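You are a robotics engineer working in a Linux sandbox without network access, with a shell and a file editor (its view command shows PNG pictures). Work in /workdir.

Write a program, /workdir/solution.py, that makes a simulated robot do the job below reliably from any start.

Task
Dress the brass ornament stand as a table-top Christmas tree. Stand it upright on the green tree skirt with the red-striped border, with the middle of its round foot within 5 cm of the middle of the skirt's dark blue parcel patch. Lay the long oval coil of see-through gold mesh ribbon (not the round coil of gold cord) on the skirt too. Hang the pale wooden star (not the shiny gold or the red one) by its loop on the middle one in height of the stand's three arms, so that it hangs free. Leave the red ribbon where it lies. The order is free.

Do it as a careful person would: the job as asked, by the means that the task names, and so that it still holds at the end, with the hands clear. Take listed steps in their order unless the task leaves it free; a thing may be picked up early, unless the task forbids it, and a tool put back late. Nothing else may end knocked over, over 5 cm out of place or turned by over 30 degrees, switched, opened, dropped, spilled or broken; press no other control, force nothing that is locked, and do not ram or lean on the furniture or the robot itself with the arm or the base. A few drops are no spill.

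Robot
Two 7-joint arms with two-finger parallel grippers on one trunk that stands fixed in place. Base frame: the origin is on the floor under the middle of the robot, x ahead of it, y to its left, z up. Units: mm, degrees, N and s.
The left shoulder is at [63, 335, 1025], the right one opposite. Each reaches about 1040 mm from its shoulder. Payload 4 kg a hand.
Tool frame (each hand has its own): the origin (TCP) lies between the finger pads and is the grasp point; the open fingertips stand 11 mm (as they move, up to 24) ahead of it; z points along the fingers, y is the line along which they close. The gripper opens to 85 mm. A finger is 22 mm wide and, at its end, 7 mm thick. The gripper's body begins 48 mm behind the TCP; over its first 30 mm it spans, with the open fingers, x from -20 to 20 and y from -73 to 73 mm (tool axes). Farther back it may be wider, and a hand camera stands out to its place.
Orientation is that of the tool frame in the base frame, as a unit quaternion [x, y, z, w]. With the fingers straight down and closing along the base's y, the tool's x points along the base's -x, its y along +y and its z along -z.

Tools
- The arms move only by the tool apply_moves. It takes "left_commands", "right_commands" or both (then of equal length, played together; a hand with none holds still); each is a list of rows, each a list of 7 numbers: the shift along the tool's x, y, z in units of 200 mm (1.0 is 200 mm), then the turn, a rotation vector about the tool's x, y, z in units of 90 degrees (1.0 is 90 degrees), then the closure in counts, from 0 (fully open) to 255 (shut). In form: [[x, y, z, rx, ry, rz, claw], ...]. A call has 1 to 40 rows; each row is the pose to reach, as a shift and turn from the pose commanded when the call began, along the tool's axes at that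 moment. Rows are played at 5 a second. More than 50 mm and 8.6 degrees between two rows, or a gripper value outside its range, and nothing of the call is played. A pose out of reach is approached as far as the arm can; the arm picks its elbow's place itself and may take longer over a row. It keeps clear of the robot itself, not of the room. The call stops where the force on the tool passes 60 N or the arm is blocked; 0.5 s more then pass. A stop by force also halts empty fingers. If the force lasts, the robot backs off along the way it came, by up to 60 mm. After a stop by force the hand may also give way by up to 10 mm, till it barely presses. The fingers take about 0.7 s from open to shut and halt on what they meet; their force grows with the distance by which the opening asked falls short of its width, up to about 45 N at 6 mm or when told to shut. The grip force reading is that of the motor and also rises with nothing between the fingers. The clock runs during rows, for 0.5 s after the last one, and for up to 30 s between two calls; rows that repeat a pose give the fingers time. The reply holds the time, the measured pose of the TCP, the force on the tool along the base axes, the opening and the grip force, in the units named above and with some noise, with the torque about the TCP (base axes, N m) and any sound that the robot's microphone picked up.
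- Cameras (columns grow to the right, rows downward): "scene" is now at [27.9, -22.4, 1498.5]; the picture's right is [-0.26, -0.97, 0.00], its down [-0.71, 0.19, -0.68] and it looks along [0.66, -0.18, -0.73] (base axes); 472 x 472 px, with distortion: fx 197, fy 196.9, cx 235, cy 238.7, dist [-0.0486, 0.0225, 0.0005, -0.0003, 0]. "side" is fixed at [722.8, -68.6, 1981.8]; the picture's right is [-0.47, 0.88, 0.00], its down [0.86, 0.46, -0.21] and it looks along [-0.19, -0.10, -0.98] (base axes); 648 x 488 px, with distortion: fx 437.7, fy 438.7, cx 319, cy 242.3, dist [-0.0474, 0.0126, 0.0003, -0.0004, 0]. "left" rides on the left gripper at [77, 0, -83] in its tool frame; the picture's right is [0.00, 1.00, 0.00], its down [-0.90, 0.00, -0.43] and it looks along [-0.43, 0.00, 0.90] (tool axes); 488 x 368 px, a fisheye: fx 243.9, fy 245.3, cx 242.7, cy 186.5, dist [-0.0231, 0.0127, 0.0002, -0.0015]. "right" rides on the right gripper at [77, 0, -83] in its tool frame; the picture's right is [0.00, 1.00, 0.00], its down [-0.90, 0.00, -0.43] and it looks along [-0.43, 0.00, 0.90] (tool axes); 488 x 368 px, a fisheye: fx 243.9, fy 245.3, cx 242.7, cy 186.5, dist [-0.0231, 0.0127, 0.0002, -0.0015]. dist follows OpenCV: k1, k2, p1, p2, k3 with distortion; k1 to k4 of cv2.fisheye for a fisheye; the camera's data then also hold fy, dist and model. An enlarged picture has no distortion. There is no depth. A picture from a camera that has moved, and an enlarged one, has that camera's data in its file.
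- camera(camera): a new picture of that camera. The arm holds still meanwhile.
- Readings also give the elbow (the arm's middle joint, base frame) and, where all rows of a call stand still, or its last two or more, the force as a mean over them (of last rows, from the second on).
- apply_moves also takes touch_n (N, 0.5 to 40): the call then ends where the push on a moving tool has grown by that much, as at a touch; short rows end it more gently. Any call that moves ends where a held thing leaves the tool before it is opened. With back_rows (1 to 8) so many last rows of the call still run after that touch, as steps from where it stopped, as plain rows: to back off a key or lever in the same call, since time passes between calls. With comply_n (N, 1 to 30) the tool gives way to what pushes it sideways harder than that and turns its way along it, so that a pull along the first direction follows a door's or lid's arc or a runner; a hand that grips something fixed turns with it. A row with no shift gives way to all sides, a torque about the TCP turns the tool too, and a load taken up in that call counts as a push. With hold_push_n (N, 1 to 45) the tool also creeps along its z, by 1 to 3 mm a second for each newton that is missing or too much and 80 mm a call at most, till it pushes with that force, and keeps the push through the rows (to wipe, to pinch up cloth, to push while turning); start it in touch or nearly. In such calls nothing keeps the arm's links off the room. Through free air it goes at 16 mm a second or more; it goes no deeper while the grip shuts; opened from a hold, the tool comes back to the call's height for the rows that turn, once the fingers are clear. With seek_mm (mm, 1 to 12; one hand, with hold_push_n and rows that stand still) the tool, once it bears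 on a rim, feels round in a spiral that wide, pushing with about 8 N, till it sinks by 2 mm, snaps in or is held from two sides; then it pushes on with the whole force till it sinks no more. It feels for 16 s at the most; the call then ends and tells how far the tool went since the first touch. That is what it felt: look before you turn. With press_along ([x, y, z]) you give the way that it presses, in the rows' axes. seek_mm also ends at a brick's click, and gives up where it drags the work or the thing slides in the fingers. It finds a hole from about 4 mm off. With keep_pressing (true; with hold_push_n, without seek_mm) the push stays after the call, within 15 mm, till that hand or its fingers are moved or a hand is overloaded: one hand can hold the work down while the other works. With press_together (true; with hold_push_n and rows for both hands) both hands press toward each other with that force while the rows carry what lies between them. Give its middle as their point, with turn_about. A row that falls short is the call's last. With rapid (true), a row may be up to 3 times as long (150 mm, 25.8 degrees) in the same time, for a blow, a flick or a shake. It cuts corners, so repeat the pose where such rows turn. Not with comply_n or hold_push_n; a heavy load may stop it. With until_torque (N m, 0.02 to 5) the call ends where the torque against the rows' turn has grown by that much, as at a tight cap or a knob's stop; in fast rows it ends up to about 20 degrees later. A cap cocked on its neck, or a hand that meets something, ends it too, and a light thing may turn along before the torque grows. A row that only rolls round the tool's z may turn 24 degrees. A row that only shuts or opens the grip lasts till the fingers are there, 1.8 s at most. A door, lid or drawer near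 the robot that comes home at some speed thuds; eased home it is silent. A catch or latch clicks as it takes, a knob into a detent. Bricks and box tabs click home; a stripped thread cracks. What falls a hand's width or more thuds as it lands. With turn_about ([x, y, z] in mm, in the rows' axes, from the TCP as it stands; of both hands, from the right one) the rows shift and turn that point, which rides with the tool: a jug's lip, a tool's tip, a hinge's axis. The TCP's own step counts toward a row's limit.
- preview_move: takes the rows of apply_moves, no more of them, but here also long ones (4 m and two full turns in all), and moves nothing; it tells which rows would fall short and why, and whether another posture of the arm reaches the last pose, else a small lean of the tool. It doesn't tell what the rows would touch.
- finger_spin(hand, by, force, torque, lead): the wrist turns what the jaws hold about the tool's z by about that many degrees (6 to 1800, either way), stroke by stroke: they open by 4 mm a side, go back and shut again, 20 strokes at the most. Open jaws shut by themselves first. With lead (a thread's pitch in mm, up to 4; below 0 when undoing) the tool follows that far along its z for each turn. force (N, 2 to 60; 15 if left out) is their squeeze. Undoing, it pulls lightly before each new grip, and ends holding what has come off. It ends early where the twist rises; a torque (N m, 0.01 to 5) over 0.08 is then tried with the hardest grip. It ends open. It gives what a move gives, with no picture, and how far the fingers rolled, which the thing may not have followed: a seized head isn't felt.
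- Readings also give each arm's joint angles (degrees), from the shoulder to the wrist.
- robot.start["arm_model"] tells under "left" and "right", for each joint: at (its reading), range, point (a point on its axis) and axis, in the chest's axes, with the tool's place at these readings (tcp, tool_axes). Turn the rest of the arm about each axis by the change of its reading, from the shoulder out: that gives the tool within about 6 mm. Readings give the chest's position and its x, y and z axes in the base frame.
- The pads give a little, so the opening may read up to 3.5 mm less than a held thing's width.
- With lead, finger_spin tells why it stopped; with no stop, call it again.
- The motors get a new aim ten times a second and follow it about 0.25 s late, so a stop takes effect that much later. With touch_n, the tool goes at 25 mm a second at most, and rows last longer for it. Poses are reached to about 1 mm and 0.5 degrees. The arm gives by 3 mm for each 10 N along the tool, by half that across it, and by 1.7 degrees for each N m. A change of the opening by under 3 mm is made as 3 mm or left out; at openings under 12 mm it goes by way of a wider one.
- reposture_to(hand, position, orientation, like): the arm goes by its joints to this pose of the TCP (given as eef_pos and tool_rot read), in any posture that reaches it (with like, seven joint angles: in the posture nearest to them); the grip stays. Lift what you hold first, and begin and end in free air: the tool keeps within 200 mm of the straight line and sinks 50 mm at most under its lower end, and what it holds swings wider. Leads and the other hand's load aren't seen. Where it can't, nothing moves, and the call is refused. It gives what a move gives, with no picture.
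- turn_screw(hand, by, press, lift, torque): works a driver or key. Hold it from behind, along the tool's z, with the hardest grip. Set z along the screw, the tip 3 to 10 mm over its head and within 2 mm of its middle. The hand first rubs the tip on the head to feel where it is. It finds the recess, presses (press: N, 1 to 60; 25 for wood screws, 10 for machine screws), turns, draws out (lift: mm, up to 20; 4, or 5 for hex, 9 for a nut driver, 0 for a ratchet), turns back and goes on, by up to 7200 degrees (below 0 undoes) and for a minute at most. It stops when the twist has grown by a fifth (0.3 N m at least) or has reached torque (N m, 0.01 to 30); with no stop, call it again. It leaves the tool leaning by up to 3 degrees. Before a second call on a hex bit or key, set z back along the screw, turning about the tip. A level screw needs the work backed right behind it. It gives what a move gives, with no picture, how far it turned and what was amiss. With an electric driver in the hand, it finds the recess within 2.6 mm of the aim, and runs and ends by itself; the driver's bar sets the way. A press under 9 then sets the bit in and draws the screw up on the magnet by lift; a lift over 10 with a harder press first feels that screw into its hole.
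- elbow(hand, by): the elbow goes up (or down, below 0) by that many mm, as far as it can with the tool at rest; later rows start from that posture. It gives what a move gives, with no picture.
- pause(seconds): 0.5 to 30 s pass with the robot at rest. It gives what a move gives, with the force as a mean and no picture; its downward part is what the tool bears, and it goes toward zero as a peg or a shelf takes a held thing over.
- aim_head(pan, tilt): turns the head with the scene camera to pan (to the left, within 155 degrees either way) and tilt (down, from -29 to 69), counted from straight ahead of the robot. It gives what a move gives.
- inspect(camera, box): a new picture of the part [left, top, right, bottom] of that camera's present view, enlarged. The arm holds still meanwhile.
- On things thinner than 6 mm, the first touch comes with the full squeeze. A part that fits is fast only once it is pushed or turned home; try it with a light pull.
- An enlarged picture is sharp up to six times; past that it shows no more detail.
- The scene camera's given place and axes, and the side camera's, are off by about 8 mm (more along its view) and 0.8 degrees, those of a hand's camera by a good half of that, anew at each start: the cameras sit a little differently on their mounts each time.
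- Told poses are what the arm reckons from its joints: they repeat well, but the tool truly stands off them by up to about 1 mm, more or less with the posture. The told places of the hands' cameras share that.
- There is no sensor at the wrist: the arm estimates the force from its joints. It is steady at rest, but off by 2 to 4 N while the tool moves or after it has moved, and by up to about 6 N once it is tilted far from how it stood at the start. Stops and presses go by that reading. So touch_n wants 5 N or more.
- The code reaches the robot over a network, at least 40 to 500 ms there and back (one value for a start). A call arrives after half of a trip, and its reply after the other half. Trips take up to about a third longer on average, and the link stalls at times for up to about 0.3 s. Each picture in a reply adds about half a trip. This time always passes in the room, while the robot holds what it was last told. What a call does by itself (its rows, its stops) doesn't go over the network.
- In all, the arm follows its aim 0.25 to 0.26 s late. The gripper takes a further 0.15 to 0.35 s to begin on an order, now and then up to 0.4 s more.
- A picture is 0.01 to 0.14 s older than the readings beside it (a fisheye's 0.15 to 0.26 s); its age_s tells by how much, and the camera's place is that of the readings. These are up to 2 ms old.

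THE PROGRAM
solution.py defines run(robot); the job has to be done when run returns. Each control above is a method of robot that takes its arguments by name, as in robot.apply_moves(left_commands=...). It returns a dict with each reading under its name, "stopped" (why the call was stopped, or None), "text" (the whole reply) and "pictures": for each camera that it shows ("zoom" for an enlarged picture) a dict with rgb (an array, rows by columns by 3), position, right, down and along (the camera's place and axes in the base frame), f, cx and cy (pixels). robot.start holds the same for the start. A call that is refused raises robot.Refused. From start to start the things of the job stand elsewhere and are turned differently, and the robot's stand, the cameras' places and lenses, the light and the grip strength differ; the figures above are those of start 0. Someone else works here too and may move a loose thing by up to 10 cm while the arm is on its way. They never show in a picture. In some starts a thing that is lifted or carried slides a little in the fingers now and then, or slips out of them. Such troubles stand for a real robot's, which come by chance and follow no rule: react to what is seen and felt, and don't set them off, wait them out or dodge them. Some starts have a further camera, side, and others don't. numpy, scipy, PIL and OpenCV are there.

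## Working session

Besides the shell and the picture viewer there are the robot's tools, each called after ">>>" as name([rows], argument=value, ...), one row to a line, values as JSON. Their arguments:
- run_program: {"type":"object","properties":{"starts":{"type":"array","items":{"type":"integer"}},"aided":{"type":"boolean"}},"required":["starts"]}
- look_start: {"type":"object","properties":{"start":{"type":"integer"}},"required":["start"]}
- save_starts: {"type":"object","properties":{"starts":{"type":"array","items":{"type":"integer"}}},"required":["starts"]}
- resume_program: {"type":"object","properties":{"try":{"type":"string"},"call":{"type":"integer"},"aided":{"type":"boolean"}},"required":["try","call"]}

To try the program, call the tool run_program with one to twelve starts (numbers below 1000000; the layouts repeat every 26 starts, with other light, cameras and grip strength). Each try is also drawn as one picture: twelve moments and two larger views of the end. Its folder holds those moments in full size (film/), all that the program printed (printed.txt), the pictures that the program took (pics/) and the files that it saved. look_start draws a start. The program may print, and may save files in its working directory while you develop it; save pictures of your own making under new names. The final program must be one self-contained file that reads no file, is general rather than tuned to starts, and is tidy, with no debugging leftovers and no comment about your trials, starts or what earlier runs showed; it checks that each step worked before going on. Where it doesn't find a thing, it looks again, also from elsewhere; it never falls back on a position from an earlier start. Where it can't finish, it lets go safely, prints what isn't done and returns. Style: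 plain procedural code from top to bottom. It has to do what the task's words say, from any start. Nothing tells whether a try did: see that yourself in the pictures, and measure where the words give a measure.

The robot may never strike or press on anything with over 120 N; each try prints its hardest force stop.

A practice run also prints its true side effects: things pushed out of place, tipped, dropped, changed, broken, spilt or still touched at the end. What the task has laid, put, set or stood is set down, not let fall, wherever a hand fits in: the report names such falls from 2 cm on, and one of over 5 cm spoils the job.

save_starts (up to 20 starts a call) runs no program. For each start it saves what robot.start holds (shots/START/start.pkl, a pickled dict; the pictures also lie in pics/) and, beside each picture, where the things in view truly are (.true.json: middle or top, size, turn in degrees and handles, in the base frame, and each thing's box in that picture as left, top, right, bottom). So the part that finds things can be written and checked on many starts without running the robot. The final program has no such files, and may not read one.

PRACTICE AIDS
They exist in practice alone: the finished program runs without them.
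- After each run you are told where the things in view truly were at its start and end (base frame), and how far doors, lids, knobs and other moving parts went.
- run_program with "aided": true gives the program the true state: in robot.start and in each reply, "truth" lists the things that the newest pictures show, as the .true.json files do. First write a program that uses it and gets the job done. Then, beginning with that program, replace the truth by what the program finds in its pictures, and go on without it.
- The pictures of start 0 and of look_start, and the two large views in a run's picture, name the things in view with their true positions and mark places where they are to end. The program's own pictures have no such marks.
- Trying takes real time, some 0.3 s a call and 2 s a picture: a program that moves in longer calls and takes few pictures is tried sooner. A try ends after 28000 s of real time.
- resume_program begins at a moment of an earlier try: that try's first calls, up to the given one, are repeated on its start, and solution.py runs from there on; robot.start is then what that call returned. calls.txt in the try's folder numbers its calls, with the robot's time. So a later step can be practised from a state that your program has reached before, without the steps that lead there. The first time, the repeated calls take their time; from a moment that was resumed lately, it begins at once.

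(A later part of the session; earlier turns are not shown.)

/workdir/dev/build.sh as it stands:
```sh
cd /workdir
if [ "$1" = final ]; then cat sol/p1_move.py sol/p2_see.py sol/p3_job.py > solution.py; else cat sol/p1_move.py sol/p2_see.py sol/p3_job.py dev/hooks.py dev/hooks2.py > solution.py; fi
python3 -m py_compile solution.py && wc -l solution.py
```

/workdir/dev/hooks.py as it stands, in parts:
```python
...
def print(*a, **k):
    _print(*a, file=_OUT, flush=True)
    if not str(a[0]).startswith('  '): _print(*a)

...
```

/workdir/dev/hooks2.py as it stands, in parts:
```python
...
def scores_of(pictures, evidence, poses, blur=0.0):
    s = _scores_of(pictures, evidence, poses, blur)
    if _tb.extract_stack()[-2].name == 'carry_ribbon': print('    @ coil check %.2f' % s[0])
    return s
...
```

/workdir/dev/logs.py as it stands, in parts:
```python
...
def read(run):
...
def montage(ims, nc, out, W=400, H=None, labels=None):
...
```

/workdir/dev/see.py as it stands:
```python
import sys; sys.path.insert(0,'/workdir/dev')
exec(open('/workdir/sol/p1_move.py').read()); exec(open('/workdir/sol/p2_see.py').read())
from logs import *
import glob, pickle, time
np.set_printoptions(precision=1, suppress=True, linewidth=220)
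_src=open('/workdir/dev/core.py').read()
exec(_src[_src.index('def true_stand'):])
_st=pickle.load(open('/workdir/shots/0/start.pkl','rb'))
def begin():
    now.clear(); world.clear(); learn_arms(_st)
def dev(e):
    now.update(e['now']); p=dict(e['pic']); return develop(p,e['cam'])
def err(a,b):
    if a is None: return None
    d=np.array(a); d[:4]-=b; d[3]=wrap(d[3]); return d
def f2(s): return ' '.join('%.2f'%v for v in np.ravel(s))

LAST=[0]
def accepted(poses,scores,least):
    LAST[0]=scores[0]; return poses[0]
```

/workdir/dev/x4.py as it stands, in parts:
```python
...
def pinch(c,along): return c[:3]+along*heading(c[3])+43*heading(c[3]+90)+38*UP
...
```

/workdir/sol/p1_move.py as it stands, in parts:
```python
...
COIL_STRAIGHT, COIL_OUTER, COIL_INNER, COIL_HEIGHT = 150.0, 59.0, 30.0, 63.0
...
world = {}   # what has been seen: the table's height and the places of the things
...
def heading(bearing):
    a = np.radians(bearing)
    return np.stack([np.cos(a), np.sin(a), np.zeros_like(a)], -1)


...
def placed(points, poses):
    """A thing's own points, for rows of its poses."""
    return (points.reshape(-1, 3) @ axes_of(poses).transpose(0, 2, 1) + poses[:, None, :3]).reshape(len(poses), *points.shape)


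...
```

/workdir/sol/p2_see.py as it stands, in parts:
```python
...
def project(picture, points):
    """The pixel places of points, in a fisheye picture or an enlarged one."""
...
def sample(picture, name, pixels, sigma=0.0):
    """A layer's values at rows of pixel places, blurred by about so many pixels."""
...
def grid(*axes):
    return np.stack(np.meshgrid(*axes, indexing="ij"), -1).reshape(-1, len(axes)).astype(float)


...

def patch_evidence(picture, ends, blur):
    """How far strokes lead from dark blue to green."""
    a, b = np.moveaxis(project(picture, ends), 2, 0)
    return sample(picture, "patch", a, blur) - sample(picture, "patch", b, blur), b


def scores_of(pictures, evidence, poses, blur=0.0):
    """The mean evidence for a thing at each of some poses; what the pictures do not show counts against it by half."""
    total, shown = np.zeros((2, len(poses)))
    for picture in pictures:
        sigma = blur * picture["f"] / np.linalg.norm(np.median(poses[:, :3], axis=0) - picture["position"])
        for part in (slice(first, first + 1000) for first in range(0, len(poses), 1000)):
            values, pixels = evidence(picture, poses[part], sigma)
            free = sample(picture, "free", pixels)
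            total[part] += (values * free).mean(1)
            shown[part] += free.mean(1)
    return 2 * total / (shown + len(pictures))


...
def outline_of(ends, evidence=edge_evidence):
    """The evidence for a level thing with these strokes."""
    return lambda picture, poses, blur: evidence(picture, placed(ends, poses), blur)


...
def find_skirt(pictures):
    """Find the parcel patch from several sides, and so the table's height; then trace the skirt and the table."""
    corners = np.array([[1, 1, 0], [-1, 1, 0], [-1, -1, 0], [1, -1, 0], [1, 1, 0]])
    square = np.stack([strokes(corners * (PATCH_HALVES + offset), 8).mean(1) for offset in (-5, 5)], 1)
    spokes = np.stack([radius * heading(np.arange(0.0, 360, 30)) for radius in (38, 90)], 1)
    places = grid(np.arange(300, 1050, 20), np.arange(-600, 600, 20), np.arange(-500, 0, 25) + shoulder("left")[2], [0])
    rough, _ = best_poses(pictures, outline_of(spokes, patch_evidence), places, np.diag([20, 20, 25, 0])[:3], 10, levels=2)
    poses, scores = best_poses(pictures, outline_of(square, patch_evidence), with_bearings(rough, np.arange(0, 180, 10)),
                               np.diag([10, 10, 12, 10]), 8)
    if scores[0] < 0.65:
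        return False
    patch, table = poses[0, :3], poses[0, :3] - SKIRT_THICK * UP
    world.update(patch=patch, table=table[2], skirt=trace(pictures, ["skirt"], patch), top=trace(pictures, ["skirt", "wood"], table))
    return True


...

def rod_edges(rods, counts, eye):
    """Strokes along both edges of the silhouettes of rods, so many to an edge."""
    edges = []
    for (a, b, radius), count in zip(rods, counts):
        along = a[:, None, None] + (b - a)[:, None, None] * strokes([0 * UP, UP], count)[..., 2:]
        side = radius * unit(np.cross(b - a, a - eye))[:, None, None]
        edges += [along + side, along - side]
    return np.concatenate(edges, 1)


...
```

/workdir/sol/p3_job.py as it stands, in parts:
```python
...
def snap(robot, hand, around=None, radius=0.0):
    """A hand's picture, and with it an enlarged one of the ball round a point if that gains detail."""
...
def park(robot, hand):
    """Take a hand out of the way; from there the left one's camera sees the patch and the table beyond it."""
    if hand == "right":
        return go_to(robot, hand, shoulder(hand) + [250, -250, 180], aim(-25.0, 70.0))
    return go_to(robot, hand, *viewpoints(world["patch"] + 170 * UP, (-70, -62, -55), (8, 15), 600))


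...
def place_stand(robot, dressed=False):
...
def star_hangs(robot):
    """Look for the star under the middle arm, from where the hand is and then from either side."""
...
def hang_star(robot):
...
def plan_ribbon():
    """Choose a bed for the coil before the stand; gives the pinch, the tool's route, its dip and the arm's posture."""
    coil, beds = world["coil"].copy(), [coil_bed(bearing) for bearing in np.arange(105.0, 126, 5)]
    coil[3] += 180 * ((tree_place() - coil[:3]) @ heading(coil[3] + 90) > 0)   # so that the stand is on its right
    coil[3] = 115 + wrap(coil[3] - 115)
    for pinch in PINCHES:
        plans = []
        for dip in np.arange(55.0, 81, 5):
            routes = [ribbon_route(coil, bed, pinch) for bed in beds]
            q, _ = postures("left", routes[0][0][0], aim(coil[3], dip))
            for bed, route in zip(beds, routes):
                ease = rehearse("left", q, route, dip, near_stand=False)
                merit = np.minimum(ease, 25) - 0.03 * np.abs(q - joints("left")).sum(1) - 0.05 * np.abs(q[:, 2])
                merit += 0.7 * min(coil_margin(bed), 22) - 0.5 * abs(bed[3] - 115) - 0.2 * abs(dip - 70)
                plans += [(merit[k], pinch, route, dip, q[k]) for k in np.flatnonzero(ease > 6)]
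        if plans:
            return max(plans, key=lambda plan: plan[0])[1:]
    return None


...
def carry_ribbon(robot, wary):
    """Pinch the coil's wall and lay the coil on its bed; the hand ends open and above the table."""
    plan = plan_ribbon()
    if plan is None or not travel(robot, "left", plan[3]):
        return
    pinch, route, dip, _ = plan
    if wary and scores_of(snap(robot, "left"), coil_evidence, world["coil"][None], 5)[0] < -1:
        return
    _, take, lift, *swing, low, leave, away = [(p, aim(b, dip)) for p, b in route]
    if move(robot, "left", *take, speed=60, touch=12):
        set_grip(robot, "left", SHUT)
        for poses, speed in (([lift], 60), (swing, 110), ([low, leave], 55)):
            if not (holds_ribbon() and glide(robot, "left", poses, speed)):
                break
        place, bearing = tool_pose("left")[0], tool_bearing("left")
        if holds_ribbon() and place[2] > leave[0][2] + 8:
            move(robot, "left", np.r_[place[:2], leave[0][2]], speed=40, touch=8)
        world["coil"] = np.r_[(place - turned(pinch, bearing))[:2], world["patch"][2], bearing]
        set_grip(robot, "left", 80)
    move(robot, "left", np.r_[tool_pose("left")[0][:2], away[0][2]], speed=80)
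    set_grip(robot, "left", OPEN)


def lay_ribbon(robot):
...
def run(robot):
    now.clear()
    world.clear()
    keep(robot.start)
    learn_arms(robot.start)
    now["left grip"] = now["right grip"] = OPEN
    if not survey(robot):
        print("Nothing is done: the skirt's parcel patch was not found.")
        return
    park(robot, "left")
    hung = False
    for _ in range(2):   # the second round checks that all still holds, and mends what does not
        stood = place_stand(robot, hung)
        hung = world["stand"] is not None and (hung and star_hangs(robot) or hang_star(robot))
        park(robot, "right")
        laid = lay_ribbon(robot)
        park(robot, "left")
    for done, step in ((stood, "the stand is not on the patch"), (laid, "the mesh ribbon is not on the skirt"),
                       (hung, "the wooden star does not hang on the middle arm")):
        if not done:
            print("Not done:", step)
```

```bash
cd /workdir; python3 dev/rep.py runs/027_start88 | cut -c1-260; sed -n '/> place_stand/,/< place_stand/p' runs/027_start88/trace.txt | grep -v 'held_stand\|@@' | head -32 | cut -c1-170; cat > dev/hov.py <<'E'
import sys; sys.path.insert(0,'/workdir/dev')
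from logs import *
ims=[]
for f in sys.argv[1:]:
    L=read(f); ims+=[e['pic']['rgb'] for e in L if 'carry_ribbon' in e['tag']][:1]
montage(ims,2,'hov',W=640)
E
python3 dev/hov.py runs/027_start88 runs/025_start81
```

```text
== 027_start88 rib 1 stand 2 pick 1 thread 1 put 0 rej 2 stand 0.45 coil 0.82 star 0.97 post 0.45 held_stand 0.55 held_loop 0.42 arms 0.49 hung_star 0.55 check 0.12
   @ find_post [ 656.3 -239.6  752.6  329.1    5.7   -3.9] 0.32 REJECTED err [ 6.6 37.4 -3.4 -0.9]
   @ find_held_stand [ 641.8 -271.6  762.5  332.6] 0.18 REJECTED err [-6.8  5.4  6.5  2.6]
  > place_stand False 
  > locate right stand 
   #25 t198 repost r p[449, -224, 1255] q[32, -10, -2, 90, 27, 70, -44] F[-1.1, -0.1, -0.9] o85.2/0  
    @ find_stand [ 662.  -255.7  771.6  329.1    5.7   -3.9] 0.45 ok err [12.3 21.4 15.6 -0.9]
  < locate True t198
  > carry_stand 
   #28 t206 repost r p[610, -386, 1404] q[19, -5, 6, 89, 60, 40, -48] F[0.0, -1.1, -3.4] o85.2/0  
   #29 t209 repost r p[670, -474, 1474] q[8, 0, 16, 87, 96, 10, -55] F[-0.3, 0.2, -1.4] o84.8/0  
   #30 t212 repost r p[669, -571, 1356] q[-11, 6, 19, 86, 128, -21, -57] F[0.4, -2.0, -1.9] o84.8/0  
   #31 t214 repost r p[482, -722, 1160] q[-34, 12, 18, 84, 162, -52, -62] F[0.1, 0.2, -1.0] o84.8/0  
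   #32 t218 repost r p[604, -392, 882] q[-37, 57, 0, 86, 114, -80, -36] F[3.1, 2.1, -1.3] o85.2/0  
    @ find_post [ 658.3 -258.9  771.4  329.1    5.7   -3.9] 0.70 ok err [ 8.6 18.2 15.4 -0.9]
   #34 t220 apply_ r p[624, -331, 860] q[-34, 63, -5, 88, 108, -78, -28] F[2.6, 3.4, -1.5] o84.8/0  
    @ find_post [ 656.3 -239.6  752.6  329.1    5.7   -3.9] 0.32 REJECTED err [ 6.6 37.4 -3.4 -0.9]
   #36 t222 apply_ r p[624, -332, 860] q[-34, 63, -5, 88, 108, -78, -28] F[2.6, 3.2, -1.4] o84.8/0  
   #37 t224 apply_ r p[598, -395, 872] q[-40, 62, -2, 85, 112, -84, -30] F[3.0, 2.6, -2.0] o84.8/0  
  < carry_stand None t224
  > locate right stand 
   #38 t227 repost r p[518, -465, 1060] q[-53, 32, -1, 98, 117, -86, -48] F[-0.2, 1.6, -2.8] o84.8/0  
   #39 t229 repost r p[407, -445, 1167] q[-63, 2, 2, 111, 122, -88, -64] F[2.3, 0.5, -2.3] o85.2/0  
    @ find_stand [ 654.9 -256.5  770.1  330.8    6.    -3.7] 0.51 ok err [ 5.2 20.5 14.1  0.8]
  < locate True t229
  > carry_stand 
   #42 t239 repost r p[597, -392, 881] q[-37, 57, 0, 88, 114, -80, -34] F[0.8, 1.9, -0.7] o84.8/0  
    @ find_post [ 658.6 -259.   771.2  330.8    6.    -3.7] 0.70 ok err [ 9.  18.  15.2  0.8]
   #44 t241 apply_ r p[625, -332, 859] q[-34, 63, -4, 88, 107, -78, -29] F[1.2, 2.0, -2.6] o84.8/0  
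    @ find_post [ 659.8 -256.   768.9  330.8    6.    -3.7] 0.45 ok err [10.2 21.1 12.9  0.8]
   #46 t246 apply_ r p[655, -266, 853] q[-28, 64, -7, 89, 102, -72, -28] F[0.2, 2.4, -2.4] o85.2/0  
   #47 t248 apply_ r p[655, -266, 853] q[-28, 64, -7, 89, 102, -72, -28] F[0.9, 2.1, -2.4] o11.5/41  
      ## TRUE 50 brass ornament stand [663.0, -267.0, 962.0] -> [675.0, -247.0, 999.0] -146.0 0
   #50 t251 apply_ r p[660, -256, 892] q[-24, 55, -5, 90, 104, -68, -37] F[1.0, 1.9, -12.6] o11.5/41  
      ## TRUE 53 brass ornament stand [675.0, -247.0, 999.0] -> [676.0, -246.0, 1006.0] -146.0 0
```

View /workdir/view/hov.png

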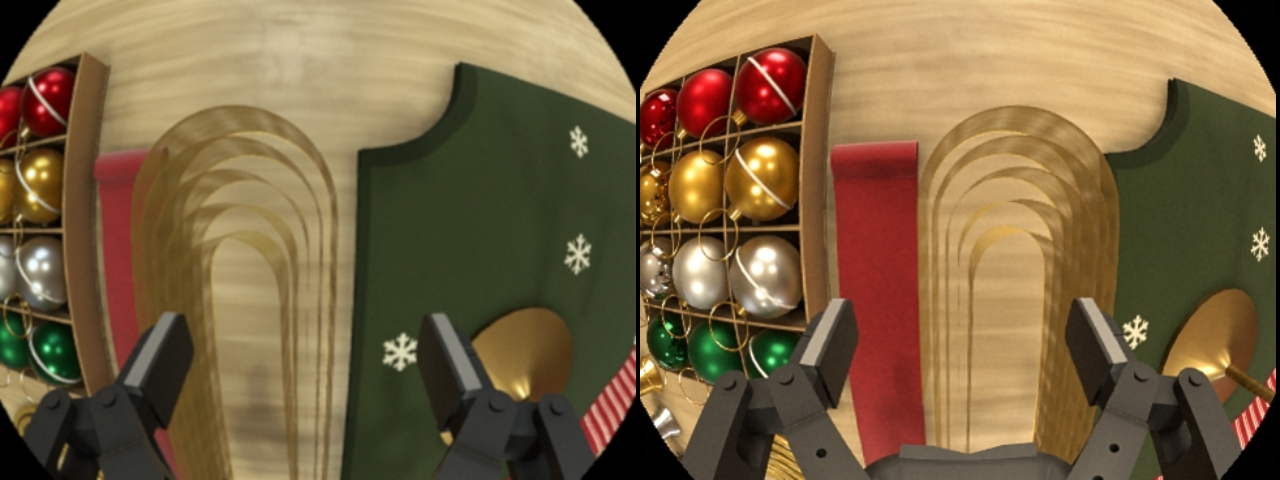

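```bash
cd /workdir; cat > dev/v15.py <<'E'
exec(open('/workdir/dev/see.py').read())
def ev(picture,poses,blur,side):
    wall=np.r_[grid(np.arange(20,151,15),[side*45],[20,40]), [150,0,30]+42*heading(np.arange(-60.,61,15))]
    hole=np.r_[grid(np.arange(20,151,15),[-side*10],[0]),grid(np.arange(20,151,15),[side*72],[63]), [150,0,63]+75*heading(np.arange(-60.,61,15))]
    a,b=project(picture,placed(wall,poses)),project(picture,placed(hole,poses))
    return sample(picture,'gold',a,blur)-sample(picture,'gold',b,blur),a
for run in sorted(glob.glob('runs/025_*'))+['runs/027_start88']:
    L=read(run); begin(); e=[e for e in L if 'carry_ribbon' in e['tag']][0]
    world.update(e['world']); P=[dev(e)]; c=world['coil']; side=1 if '027' in run else -1
    ys=np.arange(-100,101,12.5)
    print(run[5:],f2(scores_of(P,lambda p,q,b:ev(p,q,b,side),c+np.c_[0*ys,ys,0*ys,0*ys],3)),'|',f2(scores_of(P,lambda p,q,b:ev(p,q,b,side),c+np.c_[ys,0*ys,0*ys,0*ys][::4],3)))
    print('     old   ',f2(scores_of(P,coil_evidence,c+np.c_[0*ys,ys,0*ys,0*ys],5)))
E
python3 dev/v15.py
```

```text
025_start78 0.01 -0.12 -0.12 -0.12 -0.01 0.05 0.26 0.43 0.44 0.41 0.31 -0.05 -0.11 -0.15 0.01 -0.02 -0.00 | -0.03 0.06 0.44 0.35 0.24
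     old    0.03 0.08 0.11 0.07 0.01 0.01 0.04 0.12 0.11 0.05 0.05 -0.07 -0.09 -0.02 -0.03 -0.06 -0.06
025_start79 -0.05 -0.07 -0.07 -0.06 -0.02 0.10 0.36 0.55 0.45 0.46 0.23 -0.08 -0.15 -0.18 0.03 -0.03 0.05 | -0.10 0.01 0.45 0.42 0.30
     old    0.04 0.11 0.12 0.07 0.02 0.04 0.07 0.16 0.12 0.03 0.03 -0.08 -0.06 -0.03 -0.03 -0.05 -0.05
025_start80 -0.07 -0.10 -0.09 -0.01 0.07 0.27 0.47 0.47 0.43 0.37 0.07 -0.08 -0.16 -0.13 0.04 -0.03 -0.03 | -0.03 0.05 0.43 0.43 0.30
     old    0.06 0.10 0.08 0.04 0.02 0.03 0.11 0.20 0.09 0.02 -0.02 -0.09 -0.09 -0.01 -0.05 -0.13 -0.04
025_start81 0.01 -0.10 -0.11 -0.13 -0.00 0.07 0.35 0.54 0.53 0.53 0.39 0.01 -0.14 -0.38 0.02 0.01 0.06 | -0.06 0.07 0.53 0.42 0.30
     old    0.03 0.08 0.14 0.12 0.03 0.02 0.05 0.15 0.16 0.04 0.07 -0.08 -0.09 -0.03 0.00 -0.05 -0.03
025_start82 0.01 0.03 -0.01 0.01 0.08 0.16 0.40 0.49 0.44 0.37 0.08 -0.08 -0.14 -0.08 0.02 -0.00 0.01 | -0.09 -0.03 0.44 0.40 0.31
     old    0.06 0.09 0.10 0.05 0.03 0.04 0.08 0.20 0.14 0.03 -0.03 -0.06 -0.07 -0.05 -0.06 -0.11 -0.02
025_start83 -0.06 -0.08 -0.08 -0.07 -0.04 0.15 0.41 0.46 0.41 0.38 0.20 -0.06 -0.13 -0.16 0.09 -0.01 0.08 | -0.10 0.01 0.41 0.31 0.23
     old    0.02 0.07 0.11 0.07 0.03 0.01 0.08 0.19 0.07 0.01 0.04 -0.07 -0.08 -0.01 -0.01 -0.05 -0.04
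025_start84 -0.07 -0.05 -0.08 -0.01 0.04 0.23 0.47 0.55 0.47 0.37 0.12 -0.07 -0.19 -0.09 0.10 -0.04 -0.06 | -0.07 -0.08 0.47 0.42 0.31
     old    0.06 0.11 0.11 0.05 0.02 0.04 0.09 0.22 0.13 0.04 -0.02 -0.07 -0.07 -0.03 -0.06 -0.09 -0.08
025_start85 0.02 -0.16 -0.12 -0.16 -0.03 0.07 0.32 0.58 0.54 0.52 0.43 -0.03 -0.16 -0.36 0.02 -0.01 0.22 | -0.11 0.03 0.54 0.43 0.29
     old    0.01 0.07 0.13 0.11 0.05 0.04 0.07 0.12 0.11 0.08 0.14 -0.07 -0.09 -0.02 -0.01 -0.01 0.01
025_start86 -0.12 -0.12 -0.12 -0.09 0.03 0.20 0.44 0.54 0.45 0.40 0.07 -0.10 -0.18 -0.10 0.09 -0.03 -0.03 | -0.09 0.04 0.45 0.44 0.30
     old    0.08 0.14 0.12 0.04 0.02 0.01 0.10 0.22 0.09 0.00 -0.02 -0.09 -0.06 -0.01 -0.03 -0.08 -0.08
025_start87 -0.00 -0.12 -0.10 -0.14 0.00 0.06 0.30 0.51 0.48 0.45 0.30 -0.05 -0.14 -0.27 0.01 -0.04 0.07 | -0.10 0.05 0.48 0.42 0.29
     old    0.03 0.09 0.13 0.10 0.02 0.04 0.06 0.13 0.12 0.05 0.05 -0.07 -0.06 -0.02 -0.03 -0.04 -0.02
025_start88 -0.12 -0.09 -0.10 -0.06 -0.03 0.27 0.54 0.57 0.54 0.40 0.14 -0.08 -0.18 -0.07 0.09 -0.04 0.04 | -0.13 -0.01 0.54 0.45 0.32
     old    0.08 0.15 0.16 0.06 0.02 0.01 0.11 0.24 0.08 0.03 -0.01 -0.09 -0.08 -0.01 -0.05 -0.07 -0.05
025_start89 0.01 0.04 -0.01 0.02 0.08 0.21 0.46 0.50 0.45 0.33 0.13 -0.05 -0.10 -0.04 0.05 -0.02 0.07 | -0.09 -0.12 0.45 0.38 0.31
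     old    0.06 0.09 0.07 0.06 0.03 0.05 0.09 0.20 0.07 0.04 0.00 -0.03 -0.04 -0.01 -0.04 -0.08 -0.04
027_start88 -0.01 0.01 0.15 -0.02 -0.28 -0.15 0.06 0.45 0.54 0.58 0.42 0.21 0.03 -0.12 -0.12 -0.14 -0.17 | 0.10 0.18 0.54 0.50 0.38
     old    -0.01 -0.04 0.01 0.01 -0.06 -0.17 -0.04 0.08 0.12 0.20 0.10 0.01 0.00 0.00 0.08 0.13 0.05
```

```bash
cd /workdir; python3 - <<'E'
t=open('sol/p2_see.py').read()
a=t.index('def patch_evidence'); b=t.index('def scores_of')
t=t[:a]+'''def fall_of(layer):
    """The evidence that strokes lead from where a layer is strong to where it is weak."""
    def evidence(picture, ends, blur):
        a, b = np.moveaxis(project(picture, ends), 2, 0)
        return sample(picture, layer, a, blur) - sample(picture, layer, b, blur), b
    return evidence


'''+t[b:]
t=t.replace("patch_evidence)",'fall_of("patch"))')
t=t.replace('''def rod_edges(''','''def coil_is_under(pictures, coil, side):
    """Whether the view from above the wall on one side shows the coil's other wall and far bend where expected."""
    along, bend = np.arange(20, COIL_STRAIGHT + 1, 15), heading(np.arange(-60.0, 61, 15))
    mesh = np.r_[grid(along, [-45 * side], [20, 40]), [COIL_STRAIGHT, 0, 30] + 42 * bend]
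    bare = np.r_[grid(along, [10 * side], [0]), grid(along, [-72 * side], [COIL_HEIGHT]), [COIL_STRAIGHT, 0, COIL_HEIGHT] + 75 * bend]
    return scores_of(pictures, outline_of(np.stack([mesh, bare], 1), fall_of("gold")), coil[None], 3)[0] > 0.28


def rod_edges(''')
open('sol/p2_see.py','w').write(t)
s=open('sol/p3_job.py').read()
s=s.replace('''if wary and scores_of(snap(robot, "left"), coil_evidence, world["coil"][None], 5)[0] < -1:''','''if wary and not coil_is_under(snap(robot, "left"), world["coil"], np.sign(pinch[1])):''')
s=s.replace('''coil, beds = world["coil"].copy(), [''','''coil, beds = world["coil"], [''')
s=s.replace('''    for _ in range(2):   # the second round checks that all still holds, and mends what does not
        stood = place_stand(robot, hung)
        hung = world["stand"] is not None and (hung and star_hangs(robot) or hang_star(robot))
        park(robot, "right")
        laid = lay_ribbon(robot)
''','''    for last in (False, True):   # the second round checks that all still holds, and mends what does not
        stood = place_stand(robot, hung)
        hung = stood and (hung and star_hangs(robot) or hang_star(robot))
        park(robot, "right")
        laid = (hung or last) and lay_ribbon(robot)
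''')
open('sol/p3_job.py','w').write(s)
s=open('dev/hooks2.py').read().replace("== 'carry_ribbon': print","== 'coil_is_under': print")
open('dev/hooks2.py','w').write(s)
E
bash dev/build.sh; cat runs/015_start5*/printed.txt | head -20; cat dev/sl3.py | head -20; python3 dev/sl3.py 2>/dev/null | head -30
```

```text
1312 solution.py
cpu 37 s
cpu 36 s
cpu 32 s
cpu 34 s
cpu 33 s
cpu 33 s
Not done: the mesh ribbon is not on the skirt
cpu 48 s
Not done: the mesh ribbon is not on the skirt
cpu 52 s
import sys,re,ast
for f in sys.argv[1:]:
    try: L=open(f+'/trace.txt').read().split('\n')
    except Exception: continue
    op={'l':85,'r':85}; t0={}; last=None; out=[]
    for l in L:
        m=re.match(r'\s+## TRUE \d+ (wooden|gold).*? (\[.*?\]) -> (\[.*?\]) (.*)',l)
        if m: last=m[3]+' '+m[4]
        m=re.match(r'\s+#(\d+) t(\d+) (\S+) (\w) p(\[.*?\]) q(\[.*?\]) F(\[.*?\]) o([\d.]+)/(\d+) (.*)',l)
        if m:
            h=m[4]; o=float(m[8]); g=float(m[9]); t=int(m[2])
            if g>8 and h not in t0: t0[h]=t
            if g<3: t0.pop(h,None)
            if h in t0 and ((h=='r' and op[h]>55 and op[h]<82 and o<55) or (h=='l' and 1<op[h]<20 and o<=1)): out.append('%s LOST +%ds at %s -> %s'%(h,t-t0[h],m[5],last))
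            op[h]=o
    if out: print(f[5:],out)
```

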